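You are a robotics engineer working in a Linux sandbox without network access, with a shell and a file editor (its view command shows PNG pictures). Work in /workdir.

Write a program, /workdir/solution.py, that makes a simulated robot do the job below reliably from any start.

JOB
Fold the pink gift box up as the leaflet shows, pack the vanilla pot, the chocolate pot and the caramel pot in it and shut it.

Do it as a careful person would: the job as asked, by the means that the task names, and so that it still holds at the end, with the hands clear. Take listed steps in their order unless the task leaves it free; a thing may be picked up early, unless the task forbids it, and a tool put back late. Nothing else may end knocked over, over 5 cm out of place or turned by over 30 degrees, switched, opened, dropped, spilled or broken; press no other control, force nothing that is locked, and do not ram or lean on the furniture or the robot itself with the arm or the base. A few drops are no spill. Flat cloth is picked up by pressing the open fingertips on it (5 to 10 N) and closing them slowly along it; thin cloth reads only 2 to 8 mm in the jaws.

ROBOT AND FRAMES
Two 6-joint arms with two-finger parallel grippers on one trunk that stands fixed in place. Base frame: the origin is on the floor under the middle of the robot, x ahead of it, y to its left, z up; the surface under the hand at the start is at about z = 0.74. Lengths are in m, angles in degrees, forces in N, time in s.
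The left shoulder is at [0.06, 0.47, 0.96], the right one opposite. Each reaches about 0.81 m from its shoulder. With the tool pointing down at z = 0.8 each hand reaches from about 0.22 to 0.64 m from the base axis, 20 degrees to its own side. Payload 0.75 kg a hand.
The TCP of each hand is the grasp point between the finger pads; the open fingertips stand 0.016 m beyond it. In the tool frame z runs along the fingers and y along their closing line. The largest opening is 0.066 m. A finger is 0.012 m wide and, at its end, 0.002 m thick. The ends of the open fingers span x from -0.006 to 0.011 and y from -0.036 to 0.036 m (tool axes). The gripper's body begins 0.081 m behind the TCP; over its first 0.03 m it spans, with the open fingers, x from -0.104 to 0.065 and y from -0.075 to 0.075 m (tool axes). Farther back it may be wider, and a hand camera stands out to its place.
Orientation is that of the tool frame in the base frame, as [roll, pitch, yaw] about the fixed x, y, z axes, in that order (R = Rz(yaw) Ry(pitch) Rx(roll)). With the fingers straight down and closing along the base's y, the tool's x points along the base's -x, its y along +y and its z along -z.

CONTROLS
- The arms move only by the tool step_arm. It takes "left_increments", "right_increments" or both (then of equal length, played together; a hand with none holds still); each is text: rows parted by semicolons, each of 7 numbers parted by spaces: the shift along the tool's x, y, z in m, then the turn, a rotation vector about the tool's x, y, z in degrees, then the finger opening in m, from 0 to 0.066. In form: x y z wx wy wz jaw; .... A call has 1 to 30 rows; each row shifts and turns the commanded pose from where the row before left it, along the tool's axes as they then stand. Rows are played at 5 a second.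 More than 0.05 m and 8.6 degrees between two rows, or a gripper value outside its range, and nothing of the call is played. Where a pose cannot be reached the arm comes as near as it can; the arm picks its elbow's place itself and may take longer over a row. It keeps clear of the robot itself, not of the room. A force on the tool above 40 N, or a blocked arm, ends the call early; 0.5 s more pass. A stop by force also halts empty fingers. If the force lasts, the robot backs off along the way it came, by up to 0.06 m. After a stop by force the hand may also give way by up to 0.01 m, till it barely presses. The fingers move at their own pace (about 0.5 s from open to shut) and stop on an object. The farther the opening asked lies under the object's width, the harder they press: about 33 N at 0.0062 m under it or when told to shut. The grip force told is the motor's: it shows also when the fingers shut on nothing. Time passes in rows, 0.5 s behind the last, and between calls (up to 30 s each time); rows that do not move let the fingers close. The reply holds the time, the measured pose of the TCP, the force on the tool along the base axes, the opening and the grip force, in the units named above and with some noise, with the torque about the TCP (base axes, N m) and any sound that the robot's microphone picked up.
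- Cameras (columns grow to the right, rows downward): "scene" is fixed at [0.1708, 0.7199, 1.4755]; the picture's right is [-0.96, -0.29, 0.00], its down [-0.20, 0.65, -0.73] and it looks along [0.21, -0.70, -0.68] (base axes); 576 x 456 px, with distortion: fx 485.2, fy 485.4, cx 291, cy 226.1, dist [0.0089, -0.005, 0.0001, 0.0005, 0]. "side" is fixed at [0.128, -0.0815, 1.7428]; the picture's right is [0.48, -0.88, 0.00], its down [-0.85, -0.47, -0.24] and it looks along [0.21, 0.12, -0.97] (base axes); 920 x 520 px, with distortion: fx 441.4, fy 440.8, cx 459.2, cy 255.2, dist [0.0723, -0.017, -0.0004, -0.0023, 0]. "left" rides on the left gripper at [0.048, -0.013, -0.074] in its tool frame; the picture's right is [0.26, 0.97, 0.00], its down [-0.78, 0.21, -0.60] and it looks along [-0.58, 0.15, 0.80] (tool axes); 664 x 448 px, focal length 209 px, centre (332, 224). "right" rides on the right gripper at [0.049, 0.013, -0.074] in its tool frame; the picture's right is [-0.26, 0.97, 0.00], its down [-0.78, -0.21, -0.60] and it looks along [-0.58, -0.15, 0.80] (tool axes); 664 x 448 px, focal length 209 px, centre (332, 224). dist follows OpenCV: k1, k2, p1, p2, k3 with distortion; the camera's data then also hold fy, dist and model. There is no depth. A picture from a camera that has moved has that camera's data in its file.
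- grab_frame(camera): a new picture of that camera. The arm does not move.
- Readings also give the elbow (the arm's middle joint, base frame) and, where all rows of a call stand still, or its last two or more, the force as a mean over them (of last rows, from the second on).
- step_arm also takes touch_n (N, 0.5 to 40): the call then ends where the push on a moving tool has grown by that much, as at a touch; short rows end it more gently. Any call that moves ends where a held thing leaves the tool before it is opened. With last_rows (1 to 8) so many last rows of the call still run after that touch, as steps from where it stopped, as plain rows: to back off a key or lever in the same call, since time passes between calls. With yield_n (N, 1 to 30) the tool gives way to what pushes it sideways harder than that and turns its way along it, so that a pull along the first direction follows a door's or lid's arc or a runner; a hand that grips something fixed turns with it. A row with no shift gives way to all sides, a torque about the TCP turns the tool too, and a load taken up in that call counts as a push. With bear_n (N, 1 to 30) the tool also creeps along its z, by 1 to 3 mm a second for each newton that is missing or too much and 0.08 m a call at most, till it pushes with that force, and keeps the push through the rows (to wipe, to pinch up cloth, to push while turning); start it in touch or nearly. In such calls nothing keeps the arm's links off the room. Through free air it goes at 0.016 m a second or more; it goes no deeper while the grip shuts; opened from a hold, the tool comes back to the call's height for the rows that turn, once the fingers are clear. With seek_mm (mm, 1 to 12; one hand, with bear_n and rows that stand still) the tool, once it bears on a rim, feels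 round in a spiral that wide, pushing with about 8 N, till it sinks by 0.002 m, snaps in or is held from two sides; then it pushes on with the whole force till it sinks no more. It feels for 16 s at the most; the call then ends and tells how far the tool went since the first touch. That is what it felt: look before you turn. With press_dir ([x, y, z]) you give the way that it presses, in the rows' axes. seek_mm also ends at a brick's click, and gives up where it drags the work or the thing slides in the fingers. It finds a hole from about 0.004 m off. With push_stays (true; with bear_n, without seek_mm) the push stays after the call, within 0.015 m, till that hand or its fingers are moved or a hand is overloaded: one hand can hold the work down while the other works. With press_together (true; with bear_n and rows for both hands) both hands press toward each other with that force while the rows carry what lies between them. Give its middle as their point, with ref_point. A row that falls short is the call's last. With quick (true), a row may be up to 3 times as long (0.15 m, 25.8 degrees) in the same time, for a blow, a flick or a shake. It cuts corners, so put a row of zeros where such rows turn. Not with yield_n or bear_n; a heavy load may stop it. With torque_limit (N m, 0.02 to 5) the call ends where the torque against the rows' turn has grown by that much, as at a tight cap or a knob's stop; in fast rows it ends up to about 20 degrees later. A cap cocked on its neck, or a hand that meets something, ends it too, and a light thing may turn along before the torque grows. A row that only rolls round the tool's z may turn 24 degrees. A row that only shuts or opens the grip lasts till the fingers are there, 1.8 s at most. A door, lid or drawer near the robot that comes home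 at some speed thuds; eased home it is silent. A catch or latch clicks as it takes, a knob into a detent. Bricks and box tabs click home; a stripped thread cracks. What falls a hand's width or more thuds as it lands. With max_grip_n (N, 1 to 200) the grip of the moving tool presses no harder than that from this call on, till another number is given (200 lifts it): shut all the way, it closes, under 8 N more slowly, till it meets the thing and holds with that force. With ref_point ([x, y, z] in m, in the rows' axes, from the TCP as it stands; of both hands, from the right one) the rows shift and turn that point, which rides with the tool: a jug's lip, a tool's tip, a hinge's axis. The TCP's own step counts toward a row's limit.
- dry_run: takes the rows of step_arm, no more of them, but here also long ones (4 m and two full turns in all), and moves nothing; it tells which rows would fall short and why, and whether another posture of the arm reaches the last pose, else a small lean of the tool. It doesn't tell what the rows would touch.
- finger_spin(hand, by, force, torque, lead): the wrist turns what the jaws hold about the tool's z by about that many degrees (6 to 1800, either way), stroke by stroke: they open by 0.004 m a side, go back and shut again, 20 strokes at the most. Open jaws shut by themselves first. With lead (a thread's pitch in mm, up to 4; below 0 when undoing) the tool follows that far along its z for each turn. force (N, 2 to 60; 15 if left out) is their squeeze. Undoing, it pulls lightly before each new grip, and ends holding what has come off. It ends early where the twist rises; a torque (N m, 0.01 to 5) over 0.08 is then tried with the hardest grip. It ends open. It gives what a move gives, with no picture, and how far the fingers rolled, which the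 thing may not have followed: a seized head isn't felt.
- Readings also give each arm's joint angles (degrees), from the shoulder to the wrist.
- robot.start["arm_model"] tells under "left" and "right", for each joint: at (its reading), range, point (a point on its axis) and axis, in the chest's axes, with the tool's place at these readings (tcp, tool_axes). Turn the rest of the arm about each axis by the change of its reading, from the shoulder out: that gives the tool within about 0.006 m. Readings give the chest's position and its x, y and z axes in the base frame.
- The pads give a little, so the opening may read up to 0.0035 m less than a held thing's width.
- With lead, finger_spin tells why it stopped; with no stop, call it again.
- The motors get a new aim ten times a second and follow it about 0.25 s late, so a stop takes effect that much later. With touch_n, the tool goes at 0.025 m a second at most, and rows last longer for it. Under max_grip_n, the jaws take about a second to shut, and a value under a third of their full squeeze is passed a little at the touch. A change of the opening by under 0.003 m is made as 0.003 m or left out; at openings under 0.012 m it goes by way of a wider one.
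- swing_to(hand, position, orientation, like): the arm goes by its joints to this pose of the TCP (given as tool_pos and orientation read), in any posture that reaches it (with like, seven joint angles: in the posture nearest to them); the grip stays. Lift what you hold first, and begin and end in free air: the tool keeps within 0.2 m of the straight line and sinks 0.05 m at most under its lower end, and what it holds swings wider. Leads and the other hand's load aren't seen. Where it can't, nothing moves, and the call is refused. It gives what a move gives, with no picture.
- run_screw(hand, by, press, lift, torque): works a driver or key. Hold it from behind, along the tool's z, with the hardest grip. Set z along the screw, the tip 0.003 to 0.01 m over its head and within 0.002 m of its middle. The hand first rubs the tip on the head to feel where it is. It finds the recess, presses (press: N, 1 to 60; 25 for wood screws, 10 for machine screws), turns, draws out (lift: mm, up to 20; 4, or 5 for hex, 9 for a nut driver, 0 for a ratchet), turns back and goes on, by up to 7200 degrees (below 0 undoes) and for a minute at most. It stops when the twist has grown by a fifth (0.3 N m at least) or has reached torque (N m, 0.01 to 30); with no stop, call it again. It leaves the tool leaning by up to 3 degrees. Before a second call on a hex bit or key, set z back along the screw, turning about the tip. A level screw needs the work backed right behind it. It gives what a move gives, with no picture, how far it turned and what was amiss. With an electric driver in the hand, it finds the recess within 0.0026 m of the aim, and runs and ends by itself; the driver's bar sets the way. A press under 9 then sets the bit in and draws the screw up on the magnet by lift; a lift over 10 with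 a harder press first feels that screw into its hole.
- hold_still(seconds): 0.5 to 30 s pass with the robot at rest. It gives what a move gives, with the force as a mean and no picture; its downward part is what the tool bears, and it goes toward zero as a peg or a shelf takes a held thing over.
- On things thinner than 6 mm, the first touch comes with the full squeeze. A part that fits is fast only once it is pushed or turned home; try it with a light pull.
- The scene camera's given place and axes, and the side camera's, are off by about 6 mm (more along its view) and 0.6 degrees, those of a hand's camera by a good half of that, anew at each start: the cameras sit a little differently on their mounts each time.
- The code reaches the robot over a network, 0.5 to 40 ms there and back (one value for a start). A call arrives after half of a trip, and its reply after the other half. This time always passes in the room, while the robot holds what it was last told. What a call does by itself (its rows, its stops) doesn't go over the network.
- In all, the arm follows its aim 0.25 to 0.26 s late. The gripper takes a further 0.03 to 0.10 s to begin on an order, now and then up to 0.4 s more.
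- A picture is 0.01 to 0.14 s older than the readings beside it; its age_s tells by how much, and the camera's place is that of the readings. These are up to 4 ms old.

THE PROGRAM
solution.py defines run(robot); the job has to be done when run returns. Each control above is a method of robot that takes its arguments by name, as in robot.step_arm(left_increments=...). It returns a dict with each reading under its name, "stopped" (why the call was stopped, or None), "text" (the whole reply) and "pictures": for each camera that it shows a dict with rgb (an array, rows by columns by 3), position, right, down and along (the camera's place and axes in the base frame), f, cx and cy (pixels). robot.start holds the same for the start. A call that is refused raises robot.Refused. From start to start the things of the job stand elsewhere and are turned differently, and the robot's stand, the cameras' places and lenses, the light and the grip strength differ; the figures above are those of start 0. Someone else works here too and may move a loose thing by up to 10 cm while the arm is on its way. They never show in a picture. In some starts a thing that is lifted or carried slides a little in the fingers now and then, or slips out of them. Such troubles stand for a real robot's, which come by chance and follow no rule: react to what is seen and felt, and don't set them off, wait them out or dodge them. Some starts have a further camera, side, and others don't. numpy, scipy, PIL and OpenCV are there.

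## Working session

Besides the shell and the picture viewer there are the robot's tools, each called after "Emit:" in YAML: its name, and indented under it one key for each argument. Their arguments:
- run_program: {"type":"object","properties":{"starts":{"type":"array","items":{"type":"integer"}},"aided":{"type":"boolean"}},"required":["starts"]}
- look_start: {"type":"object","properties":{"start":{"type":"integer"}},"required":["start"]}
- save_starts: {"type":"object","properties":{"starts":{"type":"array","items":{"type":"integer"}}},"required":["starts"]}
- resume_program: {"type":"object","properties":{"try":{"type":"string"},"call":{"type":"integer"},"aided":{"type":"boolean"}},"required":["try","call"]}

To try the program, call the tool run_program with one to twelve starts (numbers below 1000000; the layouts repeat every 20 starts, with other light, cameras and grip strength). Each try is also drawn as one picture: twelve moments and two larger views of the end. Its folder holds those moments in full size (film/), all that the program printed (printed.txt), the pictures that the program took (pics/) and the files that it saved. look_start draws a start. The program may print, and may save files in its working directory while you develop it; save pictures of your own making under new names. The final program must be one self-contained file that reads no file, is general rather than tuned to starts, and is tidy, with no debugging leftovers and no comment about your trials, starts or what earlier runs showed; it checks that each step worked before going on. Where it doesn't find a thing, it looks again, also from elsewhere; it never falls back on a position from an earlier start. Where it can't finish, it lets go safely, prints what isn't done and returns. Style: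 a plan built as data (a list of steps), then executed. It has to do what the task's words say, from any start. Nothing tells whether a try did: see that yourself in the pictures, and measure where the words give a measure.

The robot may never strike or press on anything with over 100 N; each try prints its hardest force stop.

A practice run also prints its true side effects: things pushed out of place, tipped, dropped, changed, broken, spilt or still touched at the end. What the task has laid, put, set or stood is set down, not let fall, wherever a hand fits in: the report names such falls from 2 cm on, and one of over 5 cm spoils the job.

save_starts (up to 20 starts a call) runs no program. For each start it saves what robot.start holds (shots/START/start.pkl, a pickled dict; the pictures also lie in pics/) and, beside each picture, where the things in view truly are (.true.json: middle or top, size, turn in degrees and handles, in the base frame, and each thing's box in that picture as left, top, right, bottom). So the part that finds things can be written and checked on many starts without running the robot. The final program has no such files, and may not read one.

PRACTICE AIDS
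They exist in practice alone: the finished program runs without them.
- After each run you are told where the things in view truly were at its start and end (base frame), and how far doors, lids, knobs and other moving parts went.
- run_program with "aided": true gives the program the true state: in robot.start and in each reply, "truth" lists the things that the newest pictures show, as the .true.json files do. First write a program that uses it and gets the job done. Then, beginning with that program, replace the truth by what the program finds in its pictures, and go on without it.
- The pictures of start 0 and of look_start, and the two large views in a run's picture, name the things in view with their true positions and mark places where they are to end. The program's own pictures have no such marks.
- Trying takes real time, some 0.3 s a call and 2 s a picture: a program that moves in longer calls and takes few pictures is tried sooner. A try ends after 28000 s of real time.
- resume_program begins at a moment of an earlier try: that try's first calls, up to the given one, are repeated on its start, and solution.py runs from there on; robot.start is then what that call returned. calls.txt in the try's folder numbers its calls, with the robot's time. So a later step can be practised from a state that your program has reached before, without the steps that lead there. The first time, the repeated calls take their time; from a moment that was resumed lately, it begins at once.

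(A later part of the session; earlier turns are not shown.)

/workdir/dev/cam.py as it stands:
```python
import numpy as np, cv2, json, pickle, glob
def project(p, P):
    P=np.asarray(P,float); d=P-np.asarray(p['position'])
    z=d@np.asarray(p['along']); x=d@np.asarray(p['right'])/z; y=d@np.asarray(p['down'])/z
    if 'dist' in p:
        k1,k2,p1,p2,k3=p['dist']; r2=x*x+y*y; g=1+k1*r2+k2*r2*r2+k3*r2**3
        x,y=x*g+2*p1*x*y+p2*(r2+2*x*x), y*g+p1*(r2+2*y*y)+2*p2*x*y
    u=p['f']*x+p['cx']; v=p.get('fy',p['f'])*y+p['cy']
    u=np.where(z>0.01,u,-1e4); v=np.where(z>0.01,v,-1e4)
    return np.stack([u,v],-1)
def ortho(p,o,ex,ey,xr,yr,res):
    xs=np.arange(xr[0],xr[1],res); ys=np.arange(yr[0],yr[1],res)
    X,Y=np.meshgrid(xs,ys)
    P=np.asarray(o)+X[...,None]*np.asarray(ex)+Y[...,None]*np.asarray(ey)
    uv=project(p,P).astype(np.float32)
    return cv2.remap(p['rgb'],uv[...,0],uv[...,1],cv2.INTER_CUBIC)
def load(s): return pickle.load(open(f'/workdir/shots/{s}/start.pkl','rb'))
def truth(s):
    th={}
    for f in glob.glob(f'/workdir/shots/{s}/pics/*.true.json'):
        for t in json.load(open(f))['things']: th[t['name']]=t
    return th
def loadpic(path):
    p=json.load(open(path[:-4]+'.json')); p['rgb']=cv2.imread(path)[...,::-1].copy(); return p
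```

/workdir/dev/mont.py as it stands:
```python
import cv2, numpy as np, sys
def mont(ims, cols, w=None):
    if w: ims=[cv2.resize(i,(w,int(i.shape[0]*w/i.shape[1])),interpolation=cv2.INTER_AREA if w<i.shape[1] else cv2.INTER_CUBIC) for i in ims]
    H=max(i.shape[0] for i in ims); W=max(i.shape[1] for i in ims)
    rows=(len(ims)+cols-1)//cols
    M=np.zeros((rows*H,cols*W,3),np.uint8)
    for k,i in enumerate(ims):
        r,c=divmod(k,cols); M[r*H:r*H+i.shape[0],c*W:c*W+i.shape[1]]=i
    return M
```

View /workdir/dev/t.png

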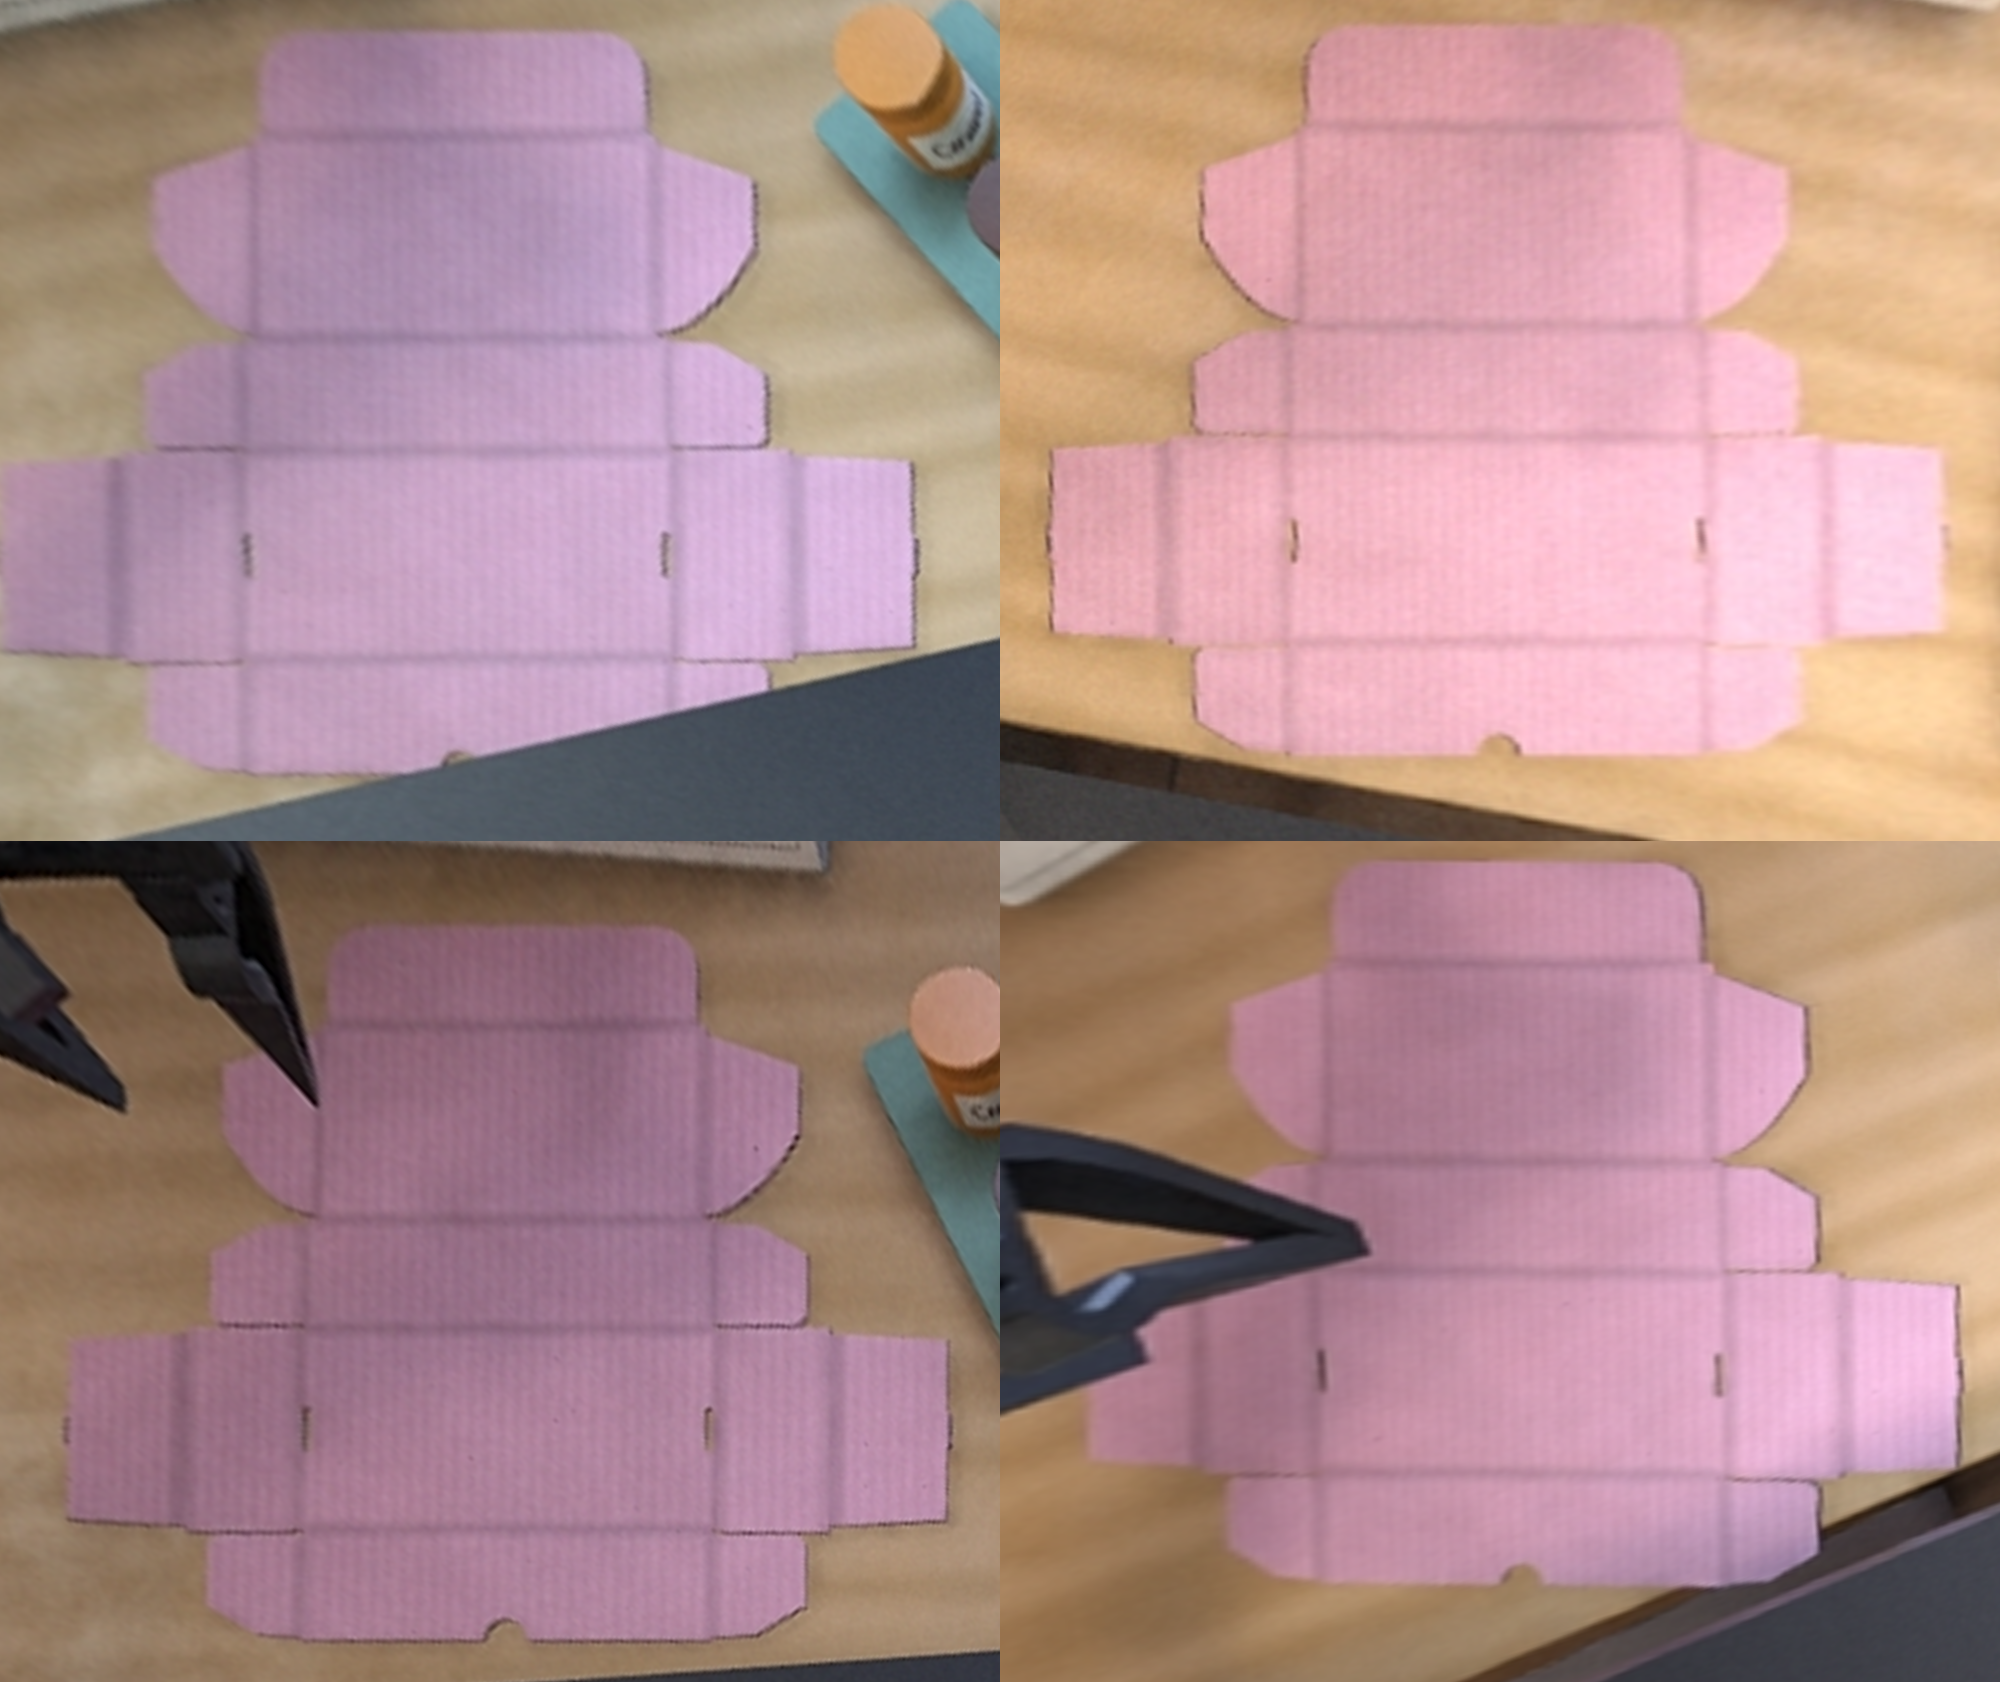

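```bash
cd /workdir; cat > solution.py <<'E'
import numpy as np, pickle
from scipy.spatial.transform import Rotation as Rot
def pose(r,h):
    return np.array(r[h+'_tool_pos']), Rot.from_euler('xyz',r[h+'_orientation'],degrees=True)
def rows(p0,R0,p1,R1,jaw,step=0.03,ang=7):
    n=int(max(1,np.ceil(np.linalg.norm(p1-p0)/step),np.ceil(np.degrees((R0.inv()*R1).magnitude())/ang)))
    w=(R0.inv()*R1).as_rotvec()/n
    out=[];R=R0
    for i in range(n):
        d=R.inv().apply((p1-p0)/n)
        out.append(' '.join('%.5f'%v for v in [*d,*np.degrees(w),jaw])); R=R*Rot.from_rotvec(w)
    return '; '.join(out)
def run(robot):
    r=robot.start
    print([a for a in dir(robot) if not a.startswith('_')])
    cmd={h:pose(r,h) for h in ('left','right')}
    def go(h,p,R,jaw=0.066):
        p=np.array(p)
        r=robot.step_arm(**{h+'_increments':rows(*cmd[h],p,R,jaw)})
        cmd[h]=(p,R)
        q,Q=pose(r,h)
        print(h,p,'err',(q-p).round(4),np.degrees((Q*R.inv()).as_rotvec()).round(1),r[h+'_wrist_force'],r['clock'],r['stopped'],list(r['pictures']))
        return r
    D=Rot.from_euler('xyz',[180,0,180],degrees=True)
    def ori(pitch=0,yaw=0,roll=0): return Rot.from_euler('z',yaw,degrees=True)*Rot.from_euler('y',pitch,degrees=True)*Rot.from_euler('x',roll,degrees=True)*D
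    r=go('left',[0.45,0.15,0.95],ori(-20))
    print(r['text']); print(list(r))
    r=robot.grab_frame(camera='left'); print(r['text']); print(list(r))
    r=go('left',[0.52,0.15,0.88],ori(-20))
    robot.grab_frame(camera='left')
    r=go('left',[0.52,0.15,0.88],ori(-20))
    r=go('left',[0.52,0.15,0.88],ori(-20),0.0)
    robot.grab_frame(camera='left')
    r=go('left',[0.40,0.15,0.9],ori(0),0.066)
    r=go('right',[0.40,-0.08,0.9],ori(0,90,0)*Rot.from_euler('y',-20,degrees=True),0.066)
    robot.grab_frame(camera='right');robot.grab_frame(camera='scene');robot.grab_frame(camera='side')
    print(robot.dry_run(left_increments='0 0 0.1 0 0 0 0.06; 0 0 0 0 0 90 0.06; 0.5 0 0 0 0 0 0.06')['text'])
E
```

```text
(no output)
```

Emit:
run_program:
  starts: [0]
  aided: true

```text
start 0: the program ran to its end; ended at 10 s after 13 calls; force stops 0; side effects: none; picture: runs/002_start0/film.png
truly, at the start (base frame, m): pink gift box middle [0.31, 0.139, 0.741], turned -91.0 degrees; vanilla pot middle [0.292, -0.182, 0.771], turned -89.0 degrees; pink gift box inside top [0.314, 0.139, 0.742], turned -91.0 degrees; chocolate pot middle [0.379, -0.161, 0.771], turned -77.0 degrees; caramel pot middle [0.467, -0.141, 0.771], turned -65.0 degrees; pink gift box back wall middle [0.389, 0.137, 0.741], turned to -0.0 degrees (shut 90.0, open 0.0); pink gift box front wall middle [0.231, 0.14, 0.741], turned to 0.0 degrees (shut 90.0, open 0.0); pink gift box left outer wall middle [0.312, 0.273, 0.741], turned to -0.0 degrees (shut 90.0, open 0.0); pink gift box left back ear middle [0.39, 0.263, 0.741], turned to 0.0 degrees (shut 90.0, open 0.0); pink gift box left front ear middle [0.235, 0.266, 0.741], turned to -0.0 degrees (shut 90.0, open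 0.0); pink gift box right outer wall middle [0.307, 0.005, 0.741], turned to -0.0 degrees (shut 90.0, open 0.0); pink gift box lid middle [0.467, 0.136, 0.741], turned to -0.0 degrees (shut 90.0, open 0.0); pink gift box left wall top middle [0.313, 0.303, 0.741], turned to -0.0 degrees (shut 90.0, open 0.0); pink gift box right back ear middle [0.385, 0.012, 0.741], turned to 0.0 degrees (shut 90.0, open 0.0); pink gift box right front ear middle [0.23, 0.015, 0.741], turned to -0.0 degrees (shut 90.0, open 0.0); pink gift box right wall top middle [0.307, -0.026, 0.741], turned to -0.0 degrees (shut 90.0, open 0.0)
truly, at the end (base frame, m): pink gift box middle [0.31, 0.139, 0.741], turned -91.0 degrees; vanilla pot middle [0.292, -0.182, 0.771], turned -89.0 degrees; pink gift box inside top [0.314, 0.139, 0.742], turned -91.0 degrees; chocolate pot middle [0.379, -0.161, 0.771], turned -77.0 degrees; caramel pot middle [0.467, -0.141, 0.771], turned -65.0 degrees; pink gift box back wall middle [0.389, 0.137, 0.741], turned to -0.0 degrees (shut 90.0, open 0.0); pink gift box lid middle [0.467, 0.136, 0.741], turned to -0.0 degrees (shut 90.0, open 0.0); pot board middle [0.379, -0.161, 0.745], turned -77.0 degrees; pink gift box right inner wall middle [0.306, -0.055, 0.741], turned to -0.0 degrees (shut 90.0, open 0.0); pink gift box right back ear middle [0.385, 0.012, 0.741], turned to 0.0 degrees (shut 90.0, open 0.0); pink gift box right wall top middle [0.307, -0.026, 0.741], turned to -0.0 degrees (shut 90.0, open 0.0); pink gift box left back ear middle [0.39, 0.263, 0.741], turned to 0.0 degrees (shut 90.0, open 0.0); pink gift box left lid wing middle [0.47, 0.254, 0.741], turned to 0.0 degrees (shut 90.0, open 0.0); pink gift box right lid wing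 middle [0.466, 0.018, 0.741], turned to 0.0 degrees (shut 90.0, open 0.0); pink gift box right outer wall middle [0.307, 0.005, 0.741], turned to -0.0 degrees (shut 90.0, open 0.0); pink gift box tuck flap middle [0.542, 0.134, 0.741], turned to -0.0 degrees (shut 90.0, open 0.0)
truly, parts that move: pink gift box back wall turns from 90 (shut) to 0 (open) degrees: -0 at the start, -0 to -0 on the way, -0 at the end; pink gift box front wall turns from 90 (shut) to 0 (open) degrees: 0 at the start, 0 to 0 on the way, 0 at the end; pink gift box left outer wall turns from 90 (shut) to 0 (open) degrees: -0 at the start, -0 to -0 on the way, -0 at the end; pink gift box left back ear turns from 90 (shut) to 0 (open) degrees: 0 at the start, 0 to 0 on the way, 0 at the end; pink gift box left front ear turns from 90 (shut) to 0 (open) degrees: -0 at the start, -0 to -0 on the way, -0 at the end; pink gift box right outer wall turns from 90 (shut) to 0 (open) degrees: -0 at the start, -0 to -0 on the way, -0 at the end; pink gift box lid turns from 90 (shut) to 0 (open) degrees: -0 at the start, -0 to -0 on the way, -0 at the end; pink gift box left wall top turns from 90 (shut) to 0 (open) degrees: -0 at the start, -0 to -0 on the way, -0 at the end
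['Refused', 'start']
left [0.45 0.15 0.95] err [-0.0029  0.001   0.0013] [-0.1  0.8  0.2] [-4.6, 3.8, 0.2] 1.8 None []
clock: 1.8
left_tool_pos: [0.4471, 0.151, 0.9513]
left_orientation: [-179.9, 19.2, -179.8]
left_wrist_force: [-4.6, 3.8, 0.2]
left_torque: [0.09, 0.15, 0.03]
left_gripper_width: 0.066
left_grasp_force: 0.0
left_joint angles: [44.8, 21.0, 0.0, 84.3, -15.2, 61.6, 50.5]
left_elbow: [0.1761, 0.355, 1.219]
right_tool_pos: [0.3141, -0.1617, 1.074]
right_orientation: [-179.3, -0.4, -179.8]
right_wrist_force: [0.1, 0.6, 0.4]
right_torque: [0.05, 0.06, 0.03]
right_gripper_width: 0.066
right_grasp_force: 0.1
right_joint angles: [50.5, 8.6, 0.0, 76.5, -0.1, 95.8, 50.3]
right_elbow: [0.126, -0.3902, 1.2479]
left joints allow a turn about the tool's z of: [220.0, -120.0]
chest position: [-0.0, -0.0001, 0.96]
chest axes: [[1.0, 0.0, 0.0], [0.0, 1.0, 0.0], [0.0, 0.0, 1.0]]
['stopped', 'text', 'clock', 'left_tool_pos', 'left_orientation', 'left_wrist_force', 'left_torque', 'left_gripper_width', 'left_grasp_force', 'left_joint angles', 'left_elbow', 'right_tool_pos', 'right_orientation', 'right_wrist_force', 'right_torque', 'right_gripper_width', 'right_grasp_force', 'right_joint angles', 'right_elbow', "left joints allow a turn about the tool's z of", 'chest position', 'chest axes', 'truth', 'pictures']
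taken
['stopped', 'text', 'taken', 'truth', 'pictures']
left [0.52 0.15 0.88] err [-0.0031  0.0008  0.0004] [0.1 0.6 0.1] [-7.9, 3.8, 0.5] 3.2 None []
left [0.52 0.15 0.88] err [-0.0021  0.      0.0005] [-0.   0.6  0.1] [-6.3, 6.4, 1.6] 3.9 None []
left [0.52 0.15 0.88] err [-0.0012 -0.0002  0.0001] [-0.   0.4  0.1] [-7.1, 5.8, -0.1] 5.0 None []
left [0.4  0.15 0.9 ] err [ 0.0021 -0.0006 -0.0069] [0.4 0.2 0.2] [6.4, -6.6, -2.5] 6.7 None []
right [ 0.4  -0.08  0.9 ] err [-0.0028 -0.0018  0.0008] [-0.3  0.2 -0. ] [-7.0, -6.0, 0.0] 10.0 None []
every row is in reach
```

```bash
cd /workdir; ls -R runs | head -70; cat runs/002_start0/calls.txt
```

```text
runs:
002_start0

runs/002_start0:
calls.txt
film
film.png
pics
printed.txt
solution.py

runs/002_start0/film:
00_0s.png
01_0s.png
02_5s.png
03_5s.png
04_5s.png
05_5s.png
06_10s.png
07_10s.png
08_10s.png
09_10s.png
10_10s.png
11_10s.png

runs/002_start0/pics:
000_left.json
000_left.png
000_right.json
000_right.png
000_scene.json
000_scene.png
000_side.json
000_side.png
002_left.json
002_left.png
004_left.json
004_left.png
008_left.json
008_left.png
011_right.json
011_right.png
012_scene.json
012_scene.png
013_side.json
013_side.png
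1 1.8 s step_arm
2 1.8 s grab_frame
3 3.2 s step_arm
4 3.2 s grab_frame
5 3.9 s step_arm
6 5.0 s step_arm
7 5.1 s grab_frame
8 6.7 s step_arm
9 10.0 s step_arm
10 10.0 s grab_frame
11 10.1 s grab_frame
12 10.1 s grab_frame
13 10.2 s dry_run
```

View /workdir/runs/002_start0/film.png

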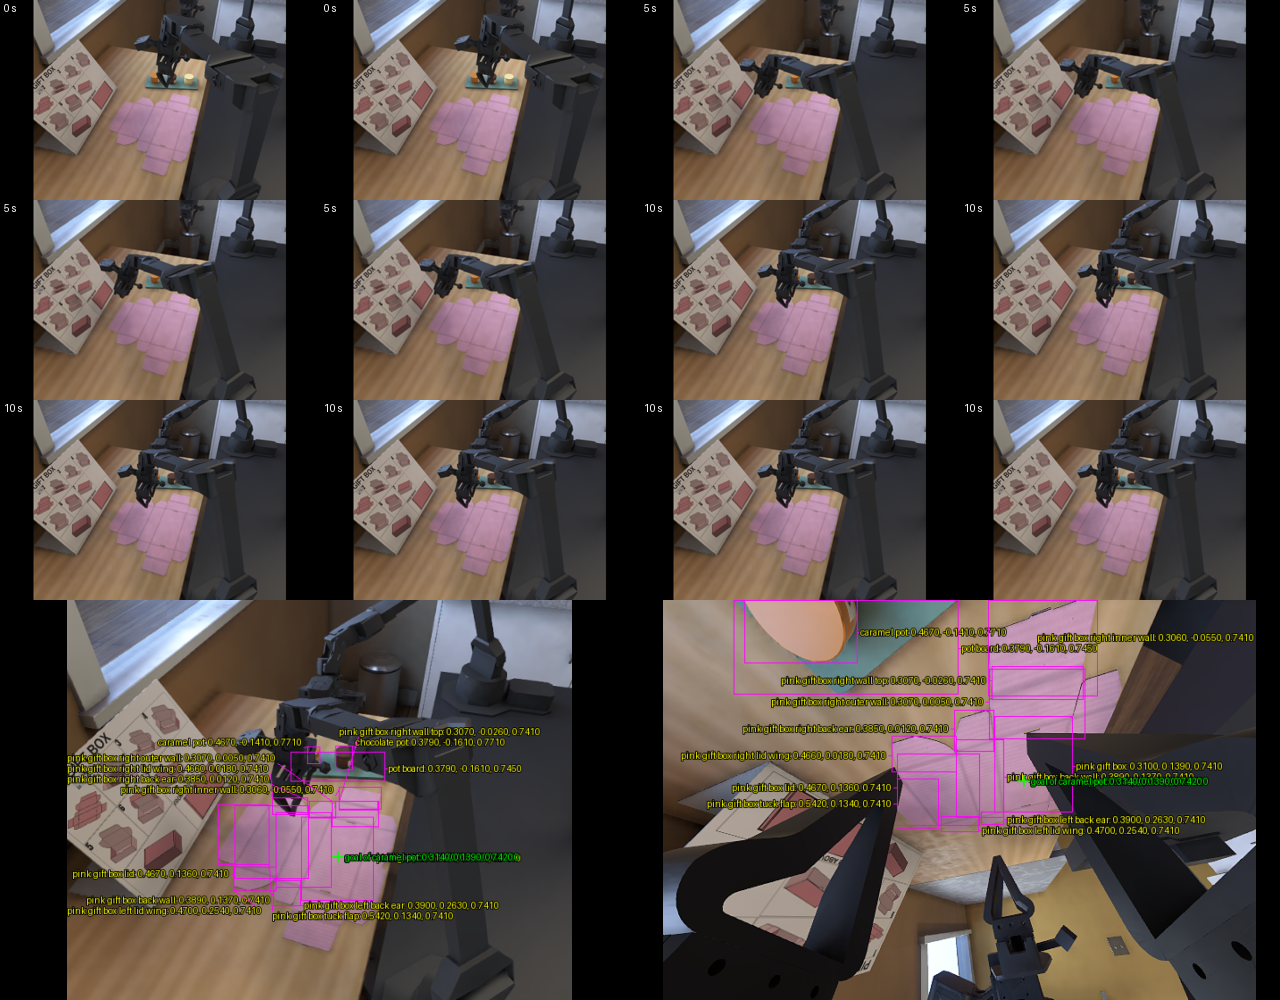

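```bash
cd /workdir/dev; python3 - <<'E'
from cam import *
from mont import mont
ims=[cv2.rotate(cv2.imread(f'../runs/002_start0/pics/{n}.png'),cv2.ROTATE_180) for n in ('002_left','004_left','008_left','011_right')]
cv2.imwrite('t.png',mont(ims,2,1000))
E
```

```text
(no output)
```

View /workdir/dev/t.png

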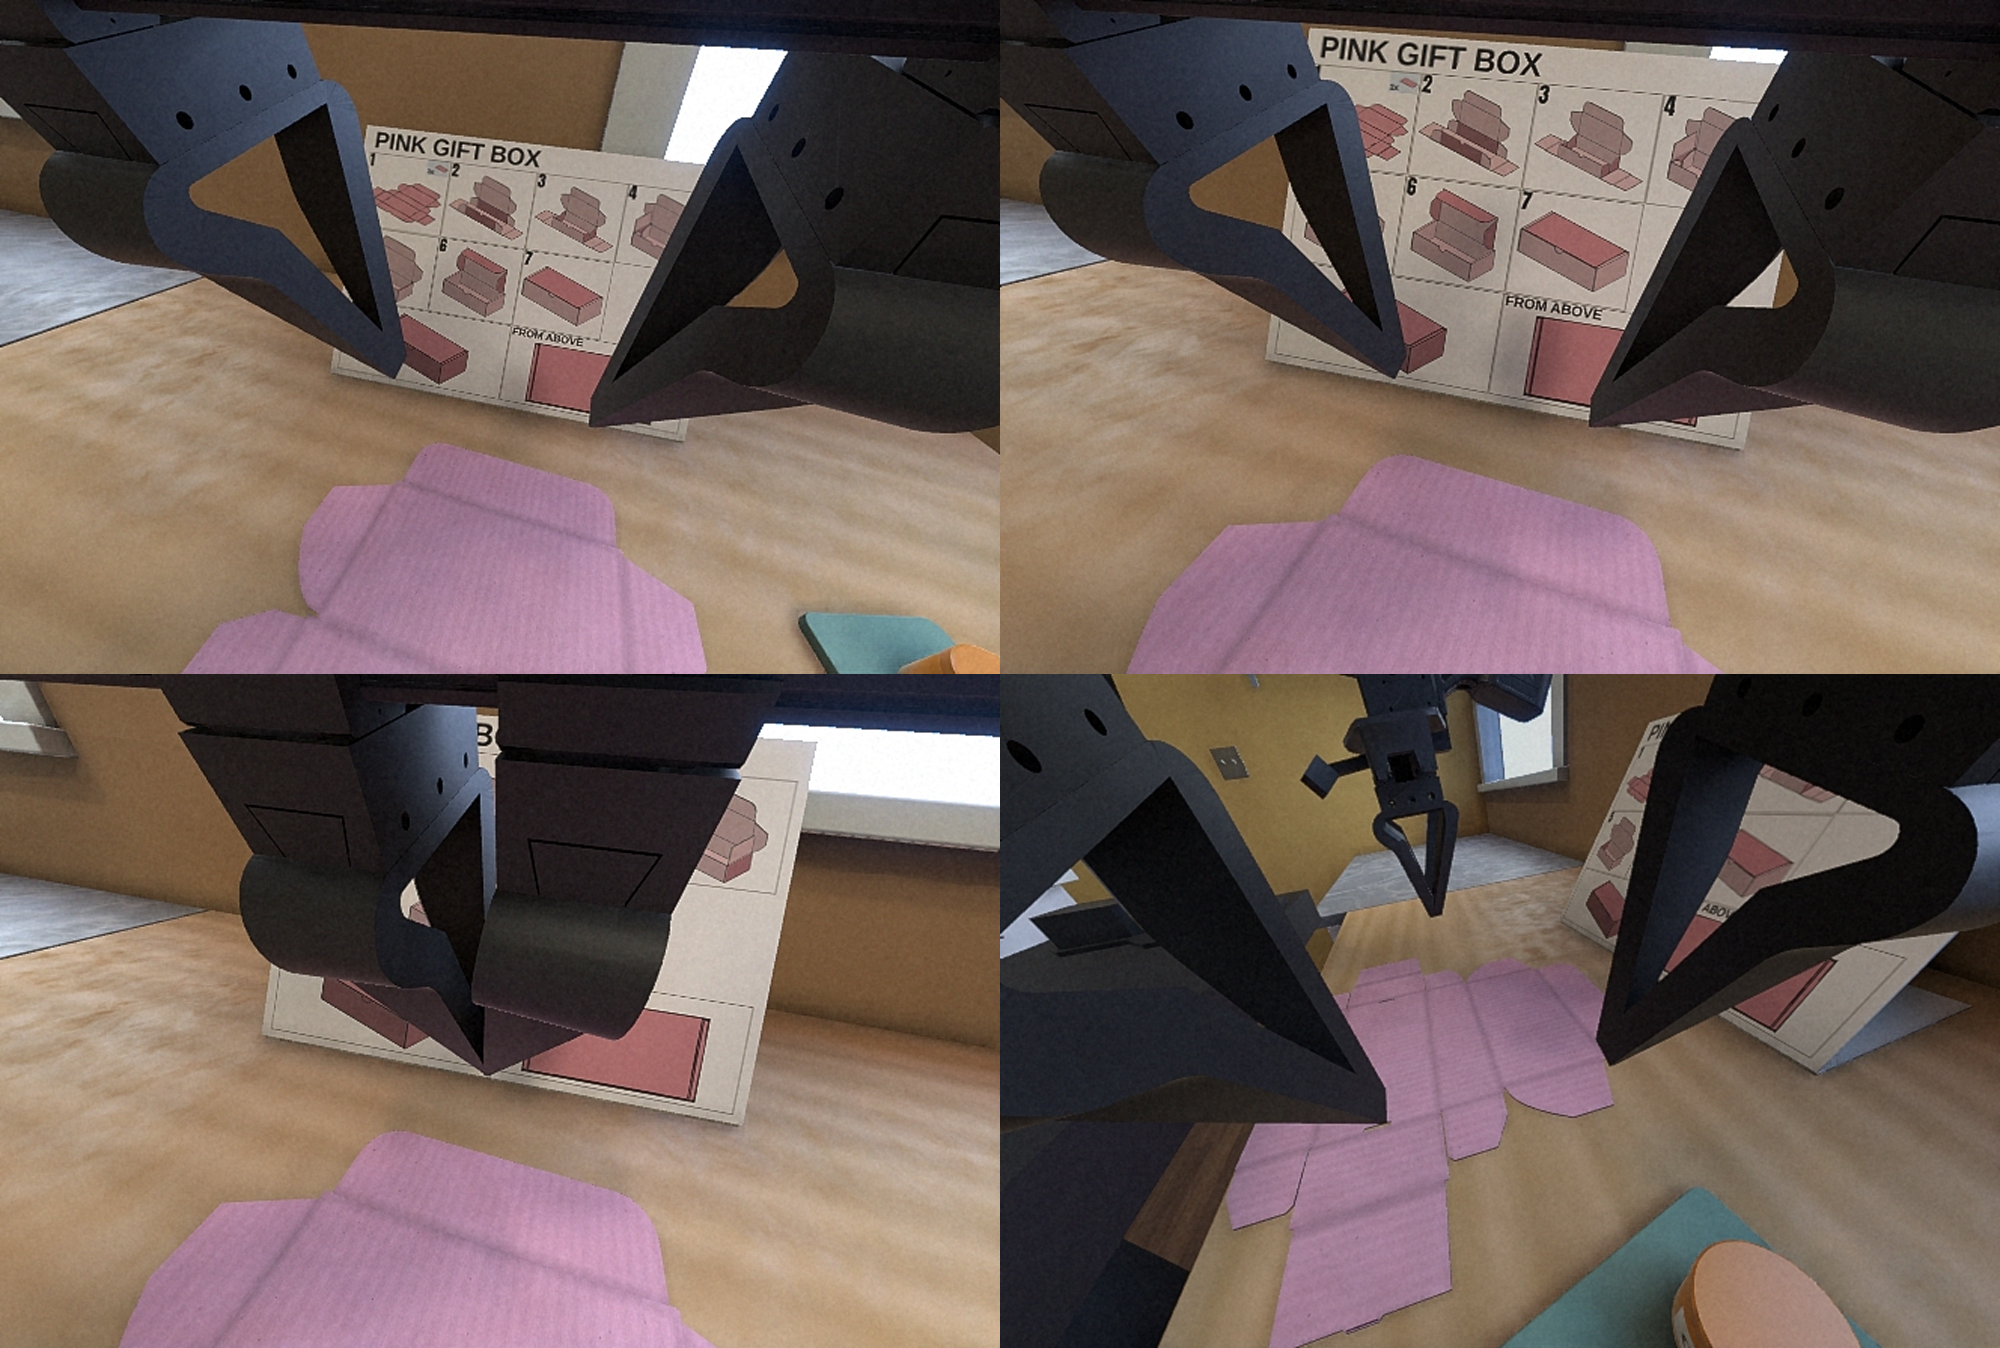

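```bash
cd /workdir/dev; cat > kin.py <<'E'
import numpy as np
from scipy.spatial.transform import Rotation as Rot
IDX=[0,1,3,4,5,6]
def rotm(a,t):
    K=np.array([[0,-a[2],a[1]],[a[2],0,-a[0]],[-a[1],a[0],0]])
    return np.eye(3)+np.sin(t)*K+(1-np.cos(t))*K@K
class Kin:
    def __init__(s,m,chest=(0,0,0.96)):
        s.at=np.radians(np.array(m['at'])[IDX]); s.rng=np.radians(np.array(m['range'])[IDX])
        s.pt=np.array(m['point'])[IDX]+chest; s.ax=np.array(m['axis'])[IDX]; s.ax/=np.linalg.norm(s.ax,axis=1)[:,None]
        s.tcp=np.array(m['tcp'])+chest; s.R=Rot.from_matrix(np.array(m['tool_axes']).T).as_matrix()
    def fk(s,q,full=False):
        R=np.eye(3); t=np.zeros(3); pts=[];axs=[]
        for i in range(6):
            p=R@s.pt[i]+t; a=R@s.ax[i]; pts.append(p); axs.append(a)
            M=rotm(a,q[i]-s.at[i]); R=M@R; t=M@(t-p)+p
        p=R@s.tcp+t
        if full: return p,R@s.R,np.array(pts),np.array(axs)
        return p,R@s.R
    def ik(s,p,R,q0=None,it=60):
        q=np.array(s.at if q0 is None else q0,float)
        for _ in range(it):
            a,A,pts,axs=s.fk(q,True)
            e=np.r_[p-a,0.2*Rot.from_matrix(R@A.T).as_rotvec()]
            if np.linalg.norm(e)<1e-5: break
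            J=np.vstack([np.cross(axs,a-pts).T,0.2*axs.T])
            d=J.T@np.linalg.solve(J@J.T+1e-4*np.eye(6),e)
            d*=min(1,0.3/np.abs(d).max())
            q=np.clip(q+d,s.rng[:,0],s.rng[:,1])
        return q,np.linalg.norm(e)
E
cat > lib0.py <<'E'
import numpy as np, pickle, os, time
from scipy.spatial.transform import Rotation as Rot
D=np.diag([-1.,1,-1])
def Rz(a): return Rot.from_euler('z',a,degrees=True).as_matrix()
def Ry(a): return Rot.from_euler('y',a,degrees=True).as_matrix()
def Rx(a): return Rot.from_euler('x',a,degrees=True).as_matrix()
def rv(R): return Rot.from_matrix(R).as_rotvec()
def pose(r,h):
    return np.array(r[h+'_tool_pos']), Rot.from_euler('xyz',r[h+'_orientation'],degrees=True).as_matrix()
class Bot:
    def __init__(s,robot):
        s.robot=robot; s.r=robot.start; s.n=0
        s.cmd={h:pose(s.r,h) for h in ('left','right')}; s.jaw={h:s.r[h+'_gripper_width'] for h in ('left','right')}
        s.log=[]
    def go(s,h,p,R,jaw=None,step=0.03,ang=7,quiet=False,**kw):
        p=np.array(p,float); p0,R0=s.cmd[h]
        if jaw is not None: s.jaw[h]=jaw
        n=int(max(1,np.ceil(np.linalg.norm(p-p0)/step),np.ceil(np.degrees(np.linalg.norm(rv(R0.T@R)))/ang)))
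        w=rv(R0.T@R)/n; out=[];Q=R0
        for i in range(n):
            out.append(' '.join('%.6f'%v for v in [*(Q.T@(p-p0)/n),*np.degrees(w),s.jaw[h]])); Q=Q@Rot.from_rotvec(w).as_matrix()
        for i in range(0,n,30):
            s.r=r=s.robot.step_arm(**{h+'_increments':'; '.join(out[i:i+30])},**kw); s.n+=1
        s.cmd[h]=(p,R); q,Q=pose(r,h)
        if not quiet: print(s.n,h,p.round(4),'err',((q-p)*1000).round(1),np.degrees(rv(Q@R.T)).round(1),r[h+'_wrist_force'],r['clock'],r['stopped'])
        return r
    def pic(s,c):
        g=s.robot.grab_frame(camera=c); s.n+=1
        s.log.append((c,{k:v for k,v in s.r.items() if k not in('pictures','truth')},g['pictures'][c],g.get('truth')))
        return g
    def save(s): pickle.dump(s.log,open('log.pkl','wb'))
E
cd ..; cat > solution.py <<'E'
import sys,os,time
print(os.getcwd(), os.path.exists('/workdir/dev/lib0.py'))
sys.path.insert(0,'/workdir/dev')
from lib0 import *
def run(robot):
    t=time.time()
    b=Bot(robot)
    b.go('left',[0.50,0.15,1.0],Ry(-55)@D); b.pic('left')
    b.go('left',[0.58,0.15,0.99],Ry(-65)@D); b.pic('left')
    b.go('left',[0.40,0.15,0.95],Ry(-10)@D)
    b.go('left',[0.36,0.15,0.84],D)
    for j in (0.066,0.044,0.022,0):
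        b.go('left',[0.36,0.15,0.84],D,j); b.go('left',[0.36,0.15,0.84],D,j); b.pic('left')
    b.go('left',[0.36,0.10,0.84],D,0.066)
    b.go('right',[0.36,-0.10,1.0],Rz(90)@Ry(-45)@D)
    b.go('right',[0.36,-0.02,0.96],Rz(90)@Ry(-70)@D)
    for yaw in (0,-45,-90,-135,-180):
        b.go('left',[0.36,0.17,0.84],Rz(yaw)@D); b.pic('right')
    print(time.time()-t)
    b.save()
E
```

```text
(no output)
```

Emit:
run_program:
  starts: [0]
  aided: true

```text
start 0: the program ran to its end; ended at 28 s after 31 calls; force stops 0; side effects: none; picture: runs/003_start0/film.png
truly, at the start (base frame, m): pink gift box middle [0.31, 0.139, 0.741], turned -91.0 degrees; vanilla pot middle [0.292, -0.182, 0.771], turned -89.0 degrees; pink gift box inside top [0.314, 0.139, 0.742], turned -91.0 degrees; chocolate pot middle [0.379, -0.161, 0.771], turned -77.0 degrees; caramel pot middle [0.467, -0.141, 0.771], turned -65.0 degrees; pink gift box back wall middle [0.389, 0.137, 0.741], turned to -0.0 degrees (shut 90.0, open 0.0); pink gift box front wall middle [0.231, 0.14, 0.741], turned to 0.0 degrees (shut 90.0, open 0.0); pink gift box left outer wall middle [0.312, 0.273, 0.741], turned to -0.0 degrees (shut 90.0, open 0.0); pink gift box left back ear middle [0.39, 0.263, 0.741], turned to 0.0 degrees (shut 90.0, open 0.0); pink gift box left front ear middle [0.235, 0.266, 0.741], turned to -0.0 degrees (shut 90.0, open 0.0); pink gift box right outer wall middle [0.307, 0.005, 0.741], turned to -0.0 degrees (shut 90.0, open 0.0); pink gift box lid middle [0.467, 0.136, 0.741], turned to -0.0 degrees (shut 90.0, open 0.0); pink gift box left wall top middle [0.313, 0.303, 0.741], turned to -0.0 degrees (shut 90.0, open 0.0); pink gift box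 right back ear middle [0.385, 0.012, 0.741], turned to 0.0 degrees (shut 90.0, open 0.0); pink gift box right front ear middle [0.23, 0.015, 0.741], turned to -0.0 degrees (shut 90.0, open 0.0); pink gift box right wall top middle [0.307, -0.026, 0.741], turned to -0.0 degrees (shut 90.0, open 0.0)
truly, at the end (base frame, m): pink gift box middle [0.31, 0.139, 0.741], turned -91.0 degrees; vanilla pot middle [0.292, -0.182, 0.771], turned -89.0 degrees; pink gift box inside top [0.314, 0.139, 0.742], turned -91.0 degrees; chocolate pot middle [0.379, -0.161, 0.771], turned -77.0 degrees; caramel pot middle [0.467, -0.141, 0.771], turned -65.0 degrees; pink gift box back wall middle [0.389, 0.137, 0.741], turned to -0.0 degrees (shut 90.0, open 0.0); pink gift box left back ear middle [0.39, 0.263, 0.741], turned to 0.0 degrees (shut 90.0, open 0.0); pink gift box lid middle [0.467, 0.136, 0.741], turned to -0.0 degrees (shut 90.0, open 0.0); pink gift box left outer wall middle [0.312, 0.273, 0.741], turned to -0.0 degrees (shut 90.0, open 0.0); pink gift box front wall middle [0.231, 0.14, 0.741], turned to 0.0 degrees (shut 90.0, open 0.0); pink gift box left lid wing middle [0.47, 0.254, 0.741], turned to 0.0 degrees (shut 90.0, open 0.0); pink gift box left wall top middle [0.313, 0.303, 0.741], turned to -0.0 degrees (shut 90.0, open 0.0); pink gift box right back ear middle [0.385, 0.012, 0.741], turned to 0.0 degrees (shut 90.0, open 0.0); pink gift box left front ear middle [0.235, 0.266, 0.741], turned to -0.0 degrees (shut 90.0, open 0.0); pink gift box right outer wall middle [0.307, 0.005, 0.741], turned to -0.0 degrees (shut 90.0, open 0.0); pink gift box left inner wall middle [0.313, 0.333, 0.741], turned to -0.0 degrees (shut 90.0, open 0.0)
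truly, parts that move: pink gift box back wall turns from 90 (shut) to 0 (open) degrees: -0 at the start, -0 to -0 on the way, -0 at the end; pink gift box front wall turns from 90 (shut) to 0 (open) degrees: 0 at the start, 0 to 0 on the way, 0 at the end; pink gift box left outer wall turns from 90 (shut) to 0 (open) degrees: -0 at the start, -0 to -0 on the way, -0 at the end; pink gift box left back ear turns from 90 (shut) to 0 (open) degrees: 0 at the start, 0 to 0 on the way, 0 at the end; pink gift box left front ear turns from 90 (shut) to 0 (open) degrees: -0 at the start, -0 to -0 on the way, -0 at the end; pink gift box right outer wall turns from 90 (shut) to 0 (open) degrees: -0 at the start, -0 to -0 on the way, -0 at the end; pink gift box lid turns from 90 (shut) to 0 (open) degrees: -0 at the start, -0 to -0 on the way, -0 at the end; pink gift box left wall top turns from 90 (shut) to 0 (open) degrees: -0 at the start, -0 to -0 on the way, -0 at the end
/workdir/runs/003_start0 True
1 left [0.5  0.15 1.  ] err [-1.7 -1.5  4.5] [-0.8  0.3  0.4] [0.3, -2.1, 3.1] 2.2 None
3 left [0.58 0.15 0.99] err [-2.5  1.9 -2.2] [0.  0.6 0.3] [-6.7, 3.4, 0.8] 3.4 None
5 left [0.4  0.15 0.95] err [-0.7  0.3 -9.5] [ 0.7  0.7 -0.1] [1.5, -1.0, -3.4] 5.7 None
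6 left [0.36 0.15 0.84] err [ 2.2 -2.5  5.8] [-0.4 -0.5  0.3] [1.5, -0.8, 2.9] 7.0 None
7 left [0.36 0.15 0.84] err [ 1.6 -2.5  5.4] [-0.4 -0.3  0.3] [1.1, -1.6, 3.0] 7.7 None
8 left [0.36 0.15 0.84] err [ 1.5 -2.4  5.2] [-0.4 -0.3  0.3] [1.0, -0.3, 3.1] 8.4 None
10 left [0.36 0.15 0.84] err [ 1.1 -2.6  4.9] [-0.4 -0.2 -0. ] [-1.2, 0.2, 1.3] 9.4 None
11 left [0.36 0.15 0.84] err [ 1.2 -2.6  4.8] [-0.4 -0.2 -0. ] [-0.8, 1.7, 1.8] 10.1 None
13 left [0.36 0.15 0.84] err [ 1.4 -2.6  4.5] [-0.4 -0.3 -0. ] [0.9, -0.2, 2.7] 11.1 None
14 left [0.36 0.15 0.84] err [ 1.3 -2.6  4.4] [-0.4 -0.3 -0. ] [1.2, -0.3, 1.9] 11.8 None
16 left [0.36 0.15 0.84] err [ 1.2 -2.7  4.1] [-0.4 -0.2  0.1] [-0.3, 0.3, 2.0] 12.8 None
17 left [0.36 0.15 0.84] err [ 1.1 -2.7  4. ] [-0.4 -0.2  0.1] [-1.3, 0.2, 0.7] 13.5 None
19 left [0.36 0.1  0.84] err [-1.4  1.   0.9] [-0.2 -0.2 -0.2] [-4.3, 5.9, 0.6] 14.4 None
20 right [ 0.36 -0.1   1.  ] err [-1.  -0.7  2.4] [ 0.  -0.5 -0.2] [-2.8, -1.5, 0.0] 18.0 None
21 right [ 0.36 -0.02  0.96] err [ 0.1 -0.2  4.2] [-0.4 -0.7  0.1] [-1.1, -0.9, 2.8] 19.3 None
22 left [0.36 0.17 0.84] err [-0.4 -1.1 -5.6] [0.4 0.4 0.1] [6.0, -4.8, -2.9] 20.4 None
24 left [0.36 0.17 0.84] err [-1.6 -0.6 -5.2] [0.4 0.6 0. ] [4.6, -3.8, -2.7] 22.4 None
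26 left [0.36 0.17 0.84] err [-1.2  0.1 -4.9] [0.5 0.6 0.6] [2.2, -2.2, -2.1] 24.3 None
28 left [0.36 0.17 0.84] err [-0.6 -0.6 -4.7] [0.3 0.4 0.4] [4.1, -3.4, -1.8] 26.3 None
30 left [0.36 0.17 0.84] err [-0.5 -0.4 -4.5] [0.2 0.6 0.2] [1.9, -2.0, -2.8] 28.2 None
33.286521434783936
```

```bash
cd /workdir/dev; ls ../runs/003_start0/ ../runs/003_start0/pics | tr '\n' ' '; python3 - <<'E'
from cam import *
from mont import mont
L=pickle.load(open('../runs/003_start0/log.pkl','rb'))
ims=[cv2.rotate(l[2]['rgb'][...,::-1].copy(),cv2.ROTATE_180) for l in L]
cv2.imwrite('t.png',mont(ims[:6],2,1000))
cv2.imwrite('t2.png',mont(ims[6:],2,1000))
E
```

```text
../runs/003_start0/: calls.txt film film.png log.pkl pics printed.txt solution.py  ../runs/003_start0/pics: 000_left.json 000_left.png 000_right.json 000_right.png 000_scene.json 000_scene.png 000_side.json 000_side.png 002_left.json 002_left.png 004_left.json 004_left.png 010_left.json 010_left.png 013_left.json 013_left.png 017_left.json 017_left.png 020_left.json 020_left.png 026_right.json 026_right.png 028_right.json 028_right.png 031_right.json 031_right.png 033_right.json 033_right.png 035_right.json 035_right.png 
```

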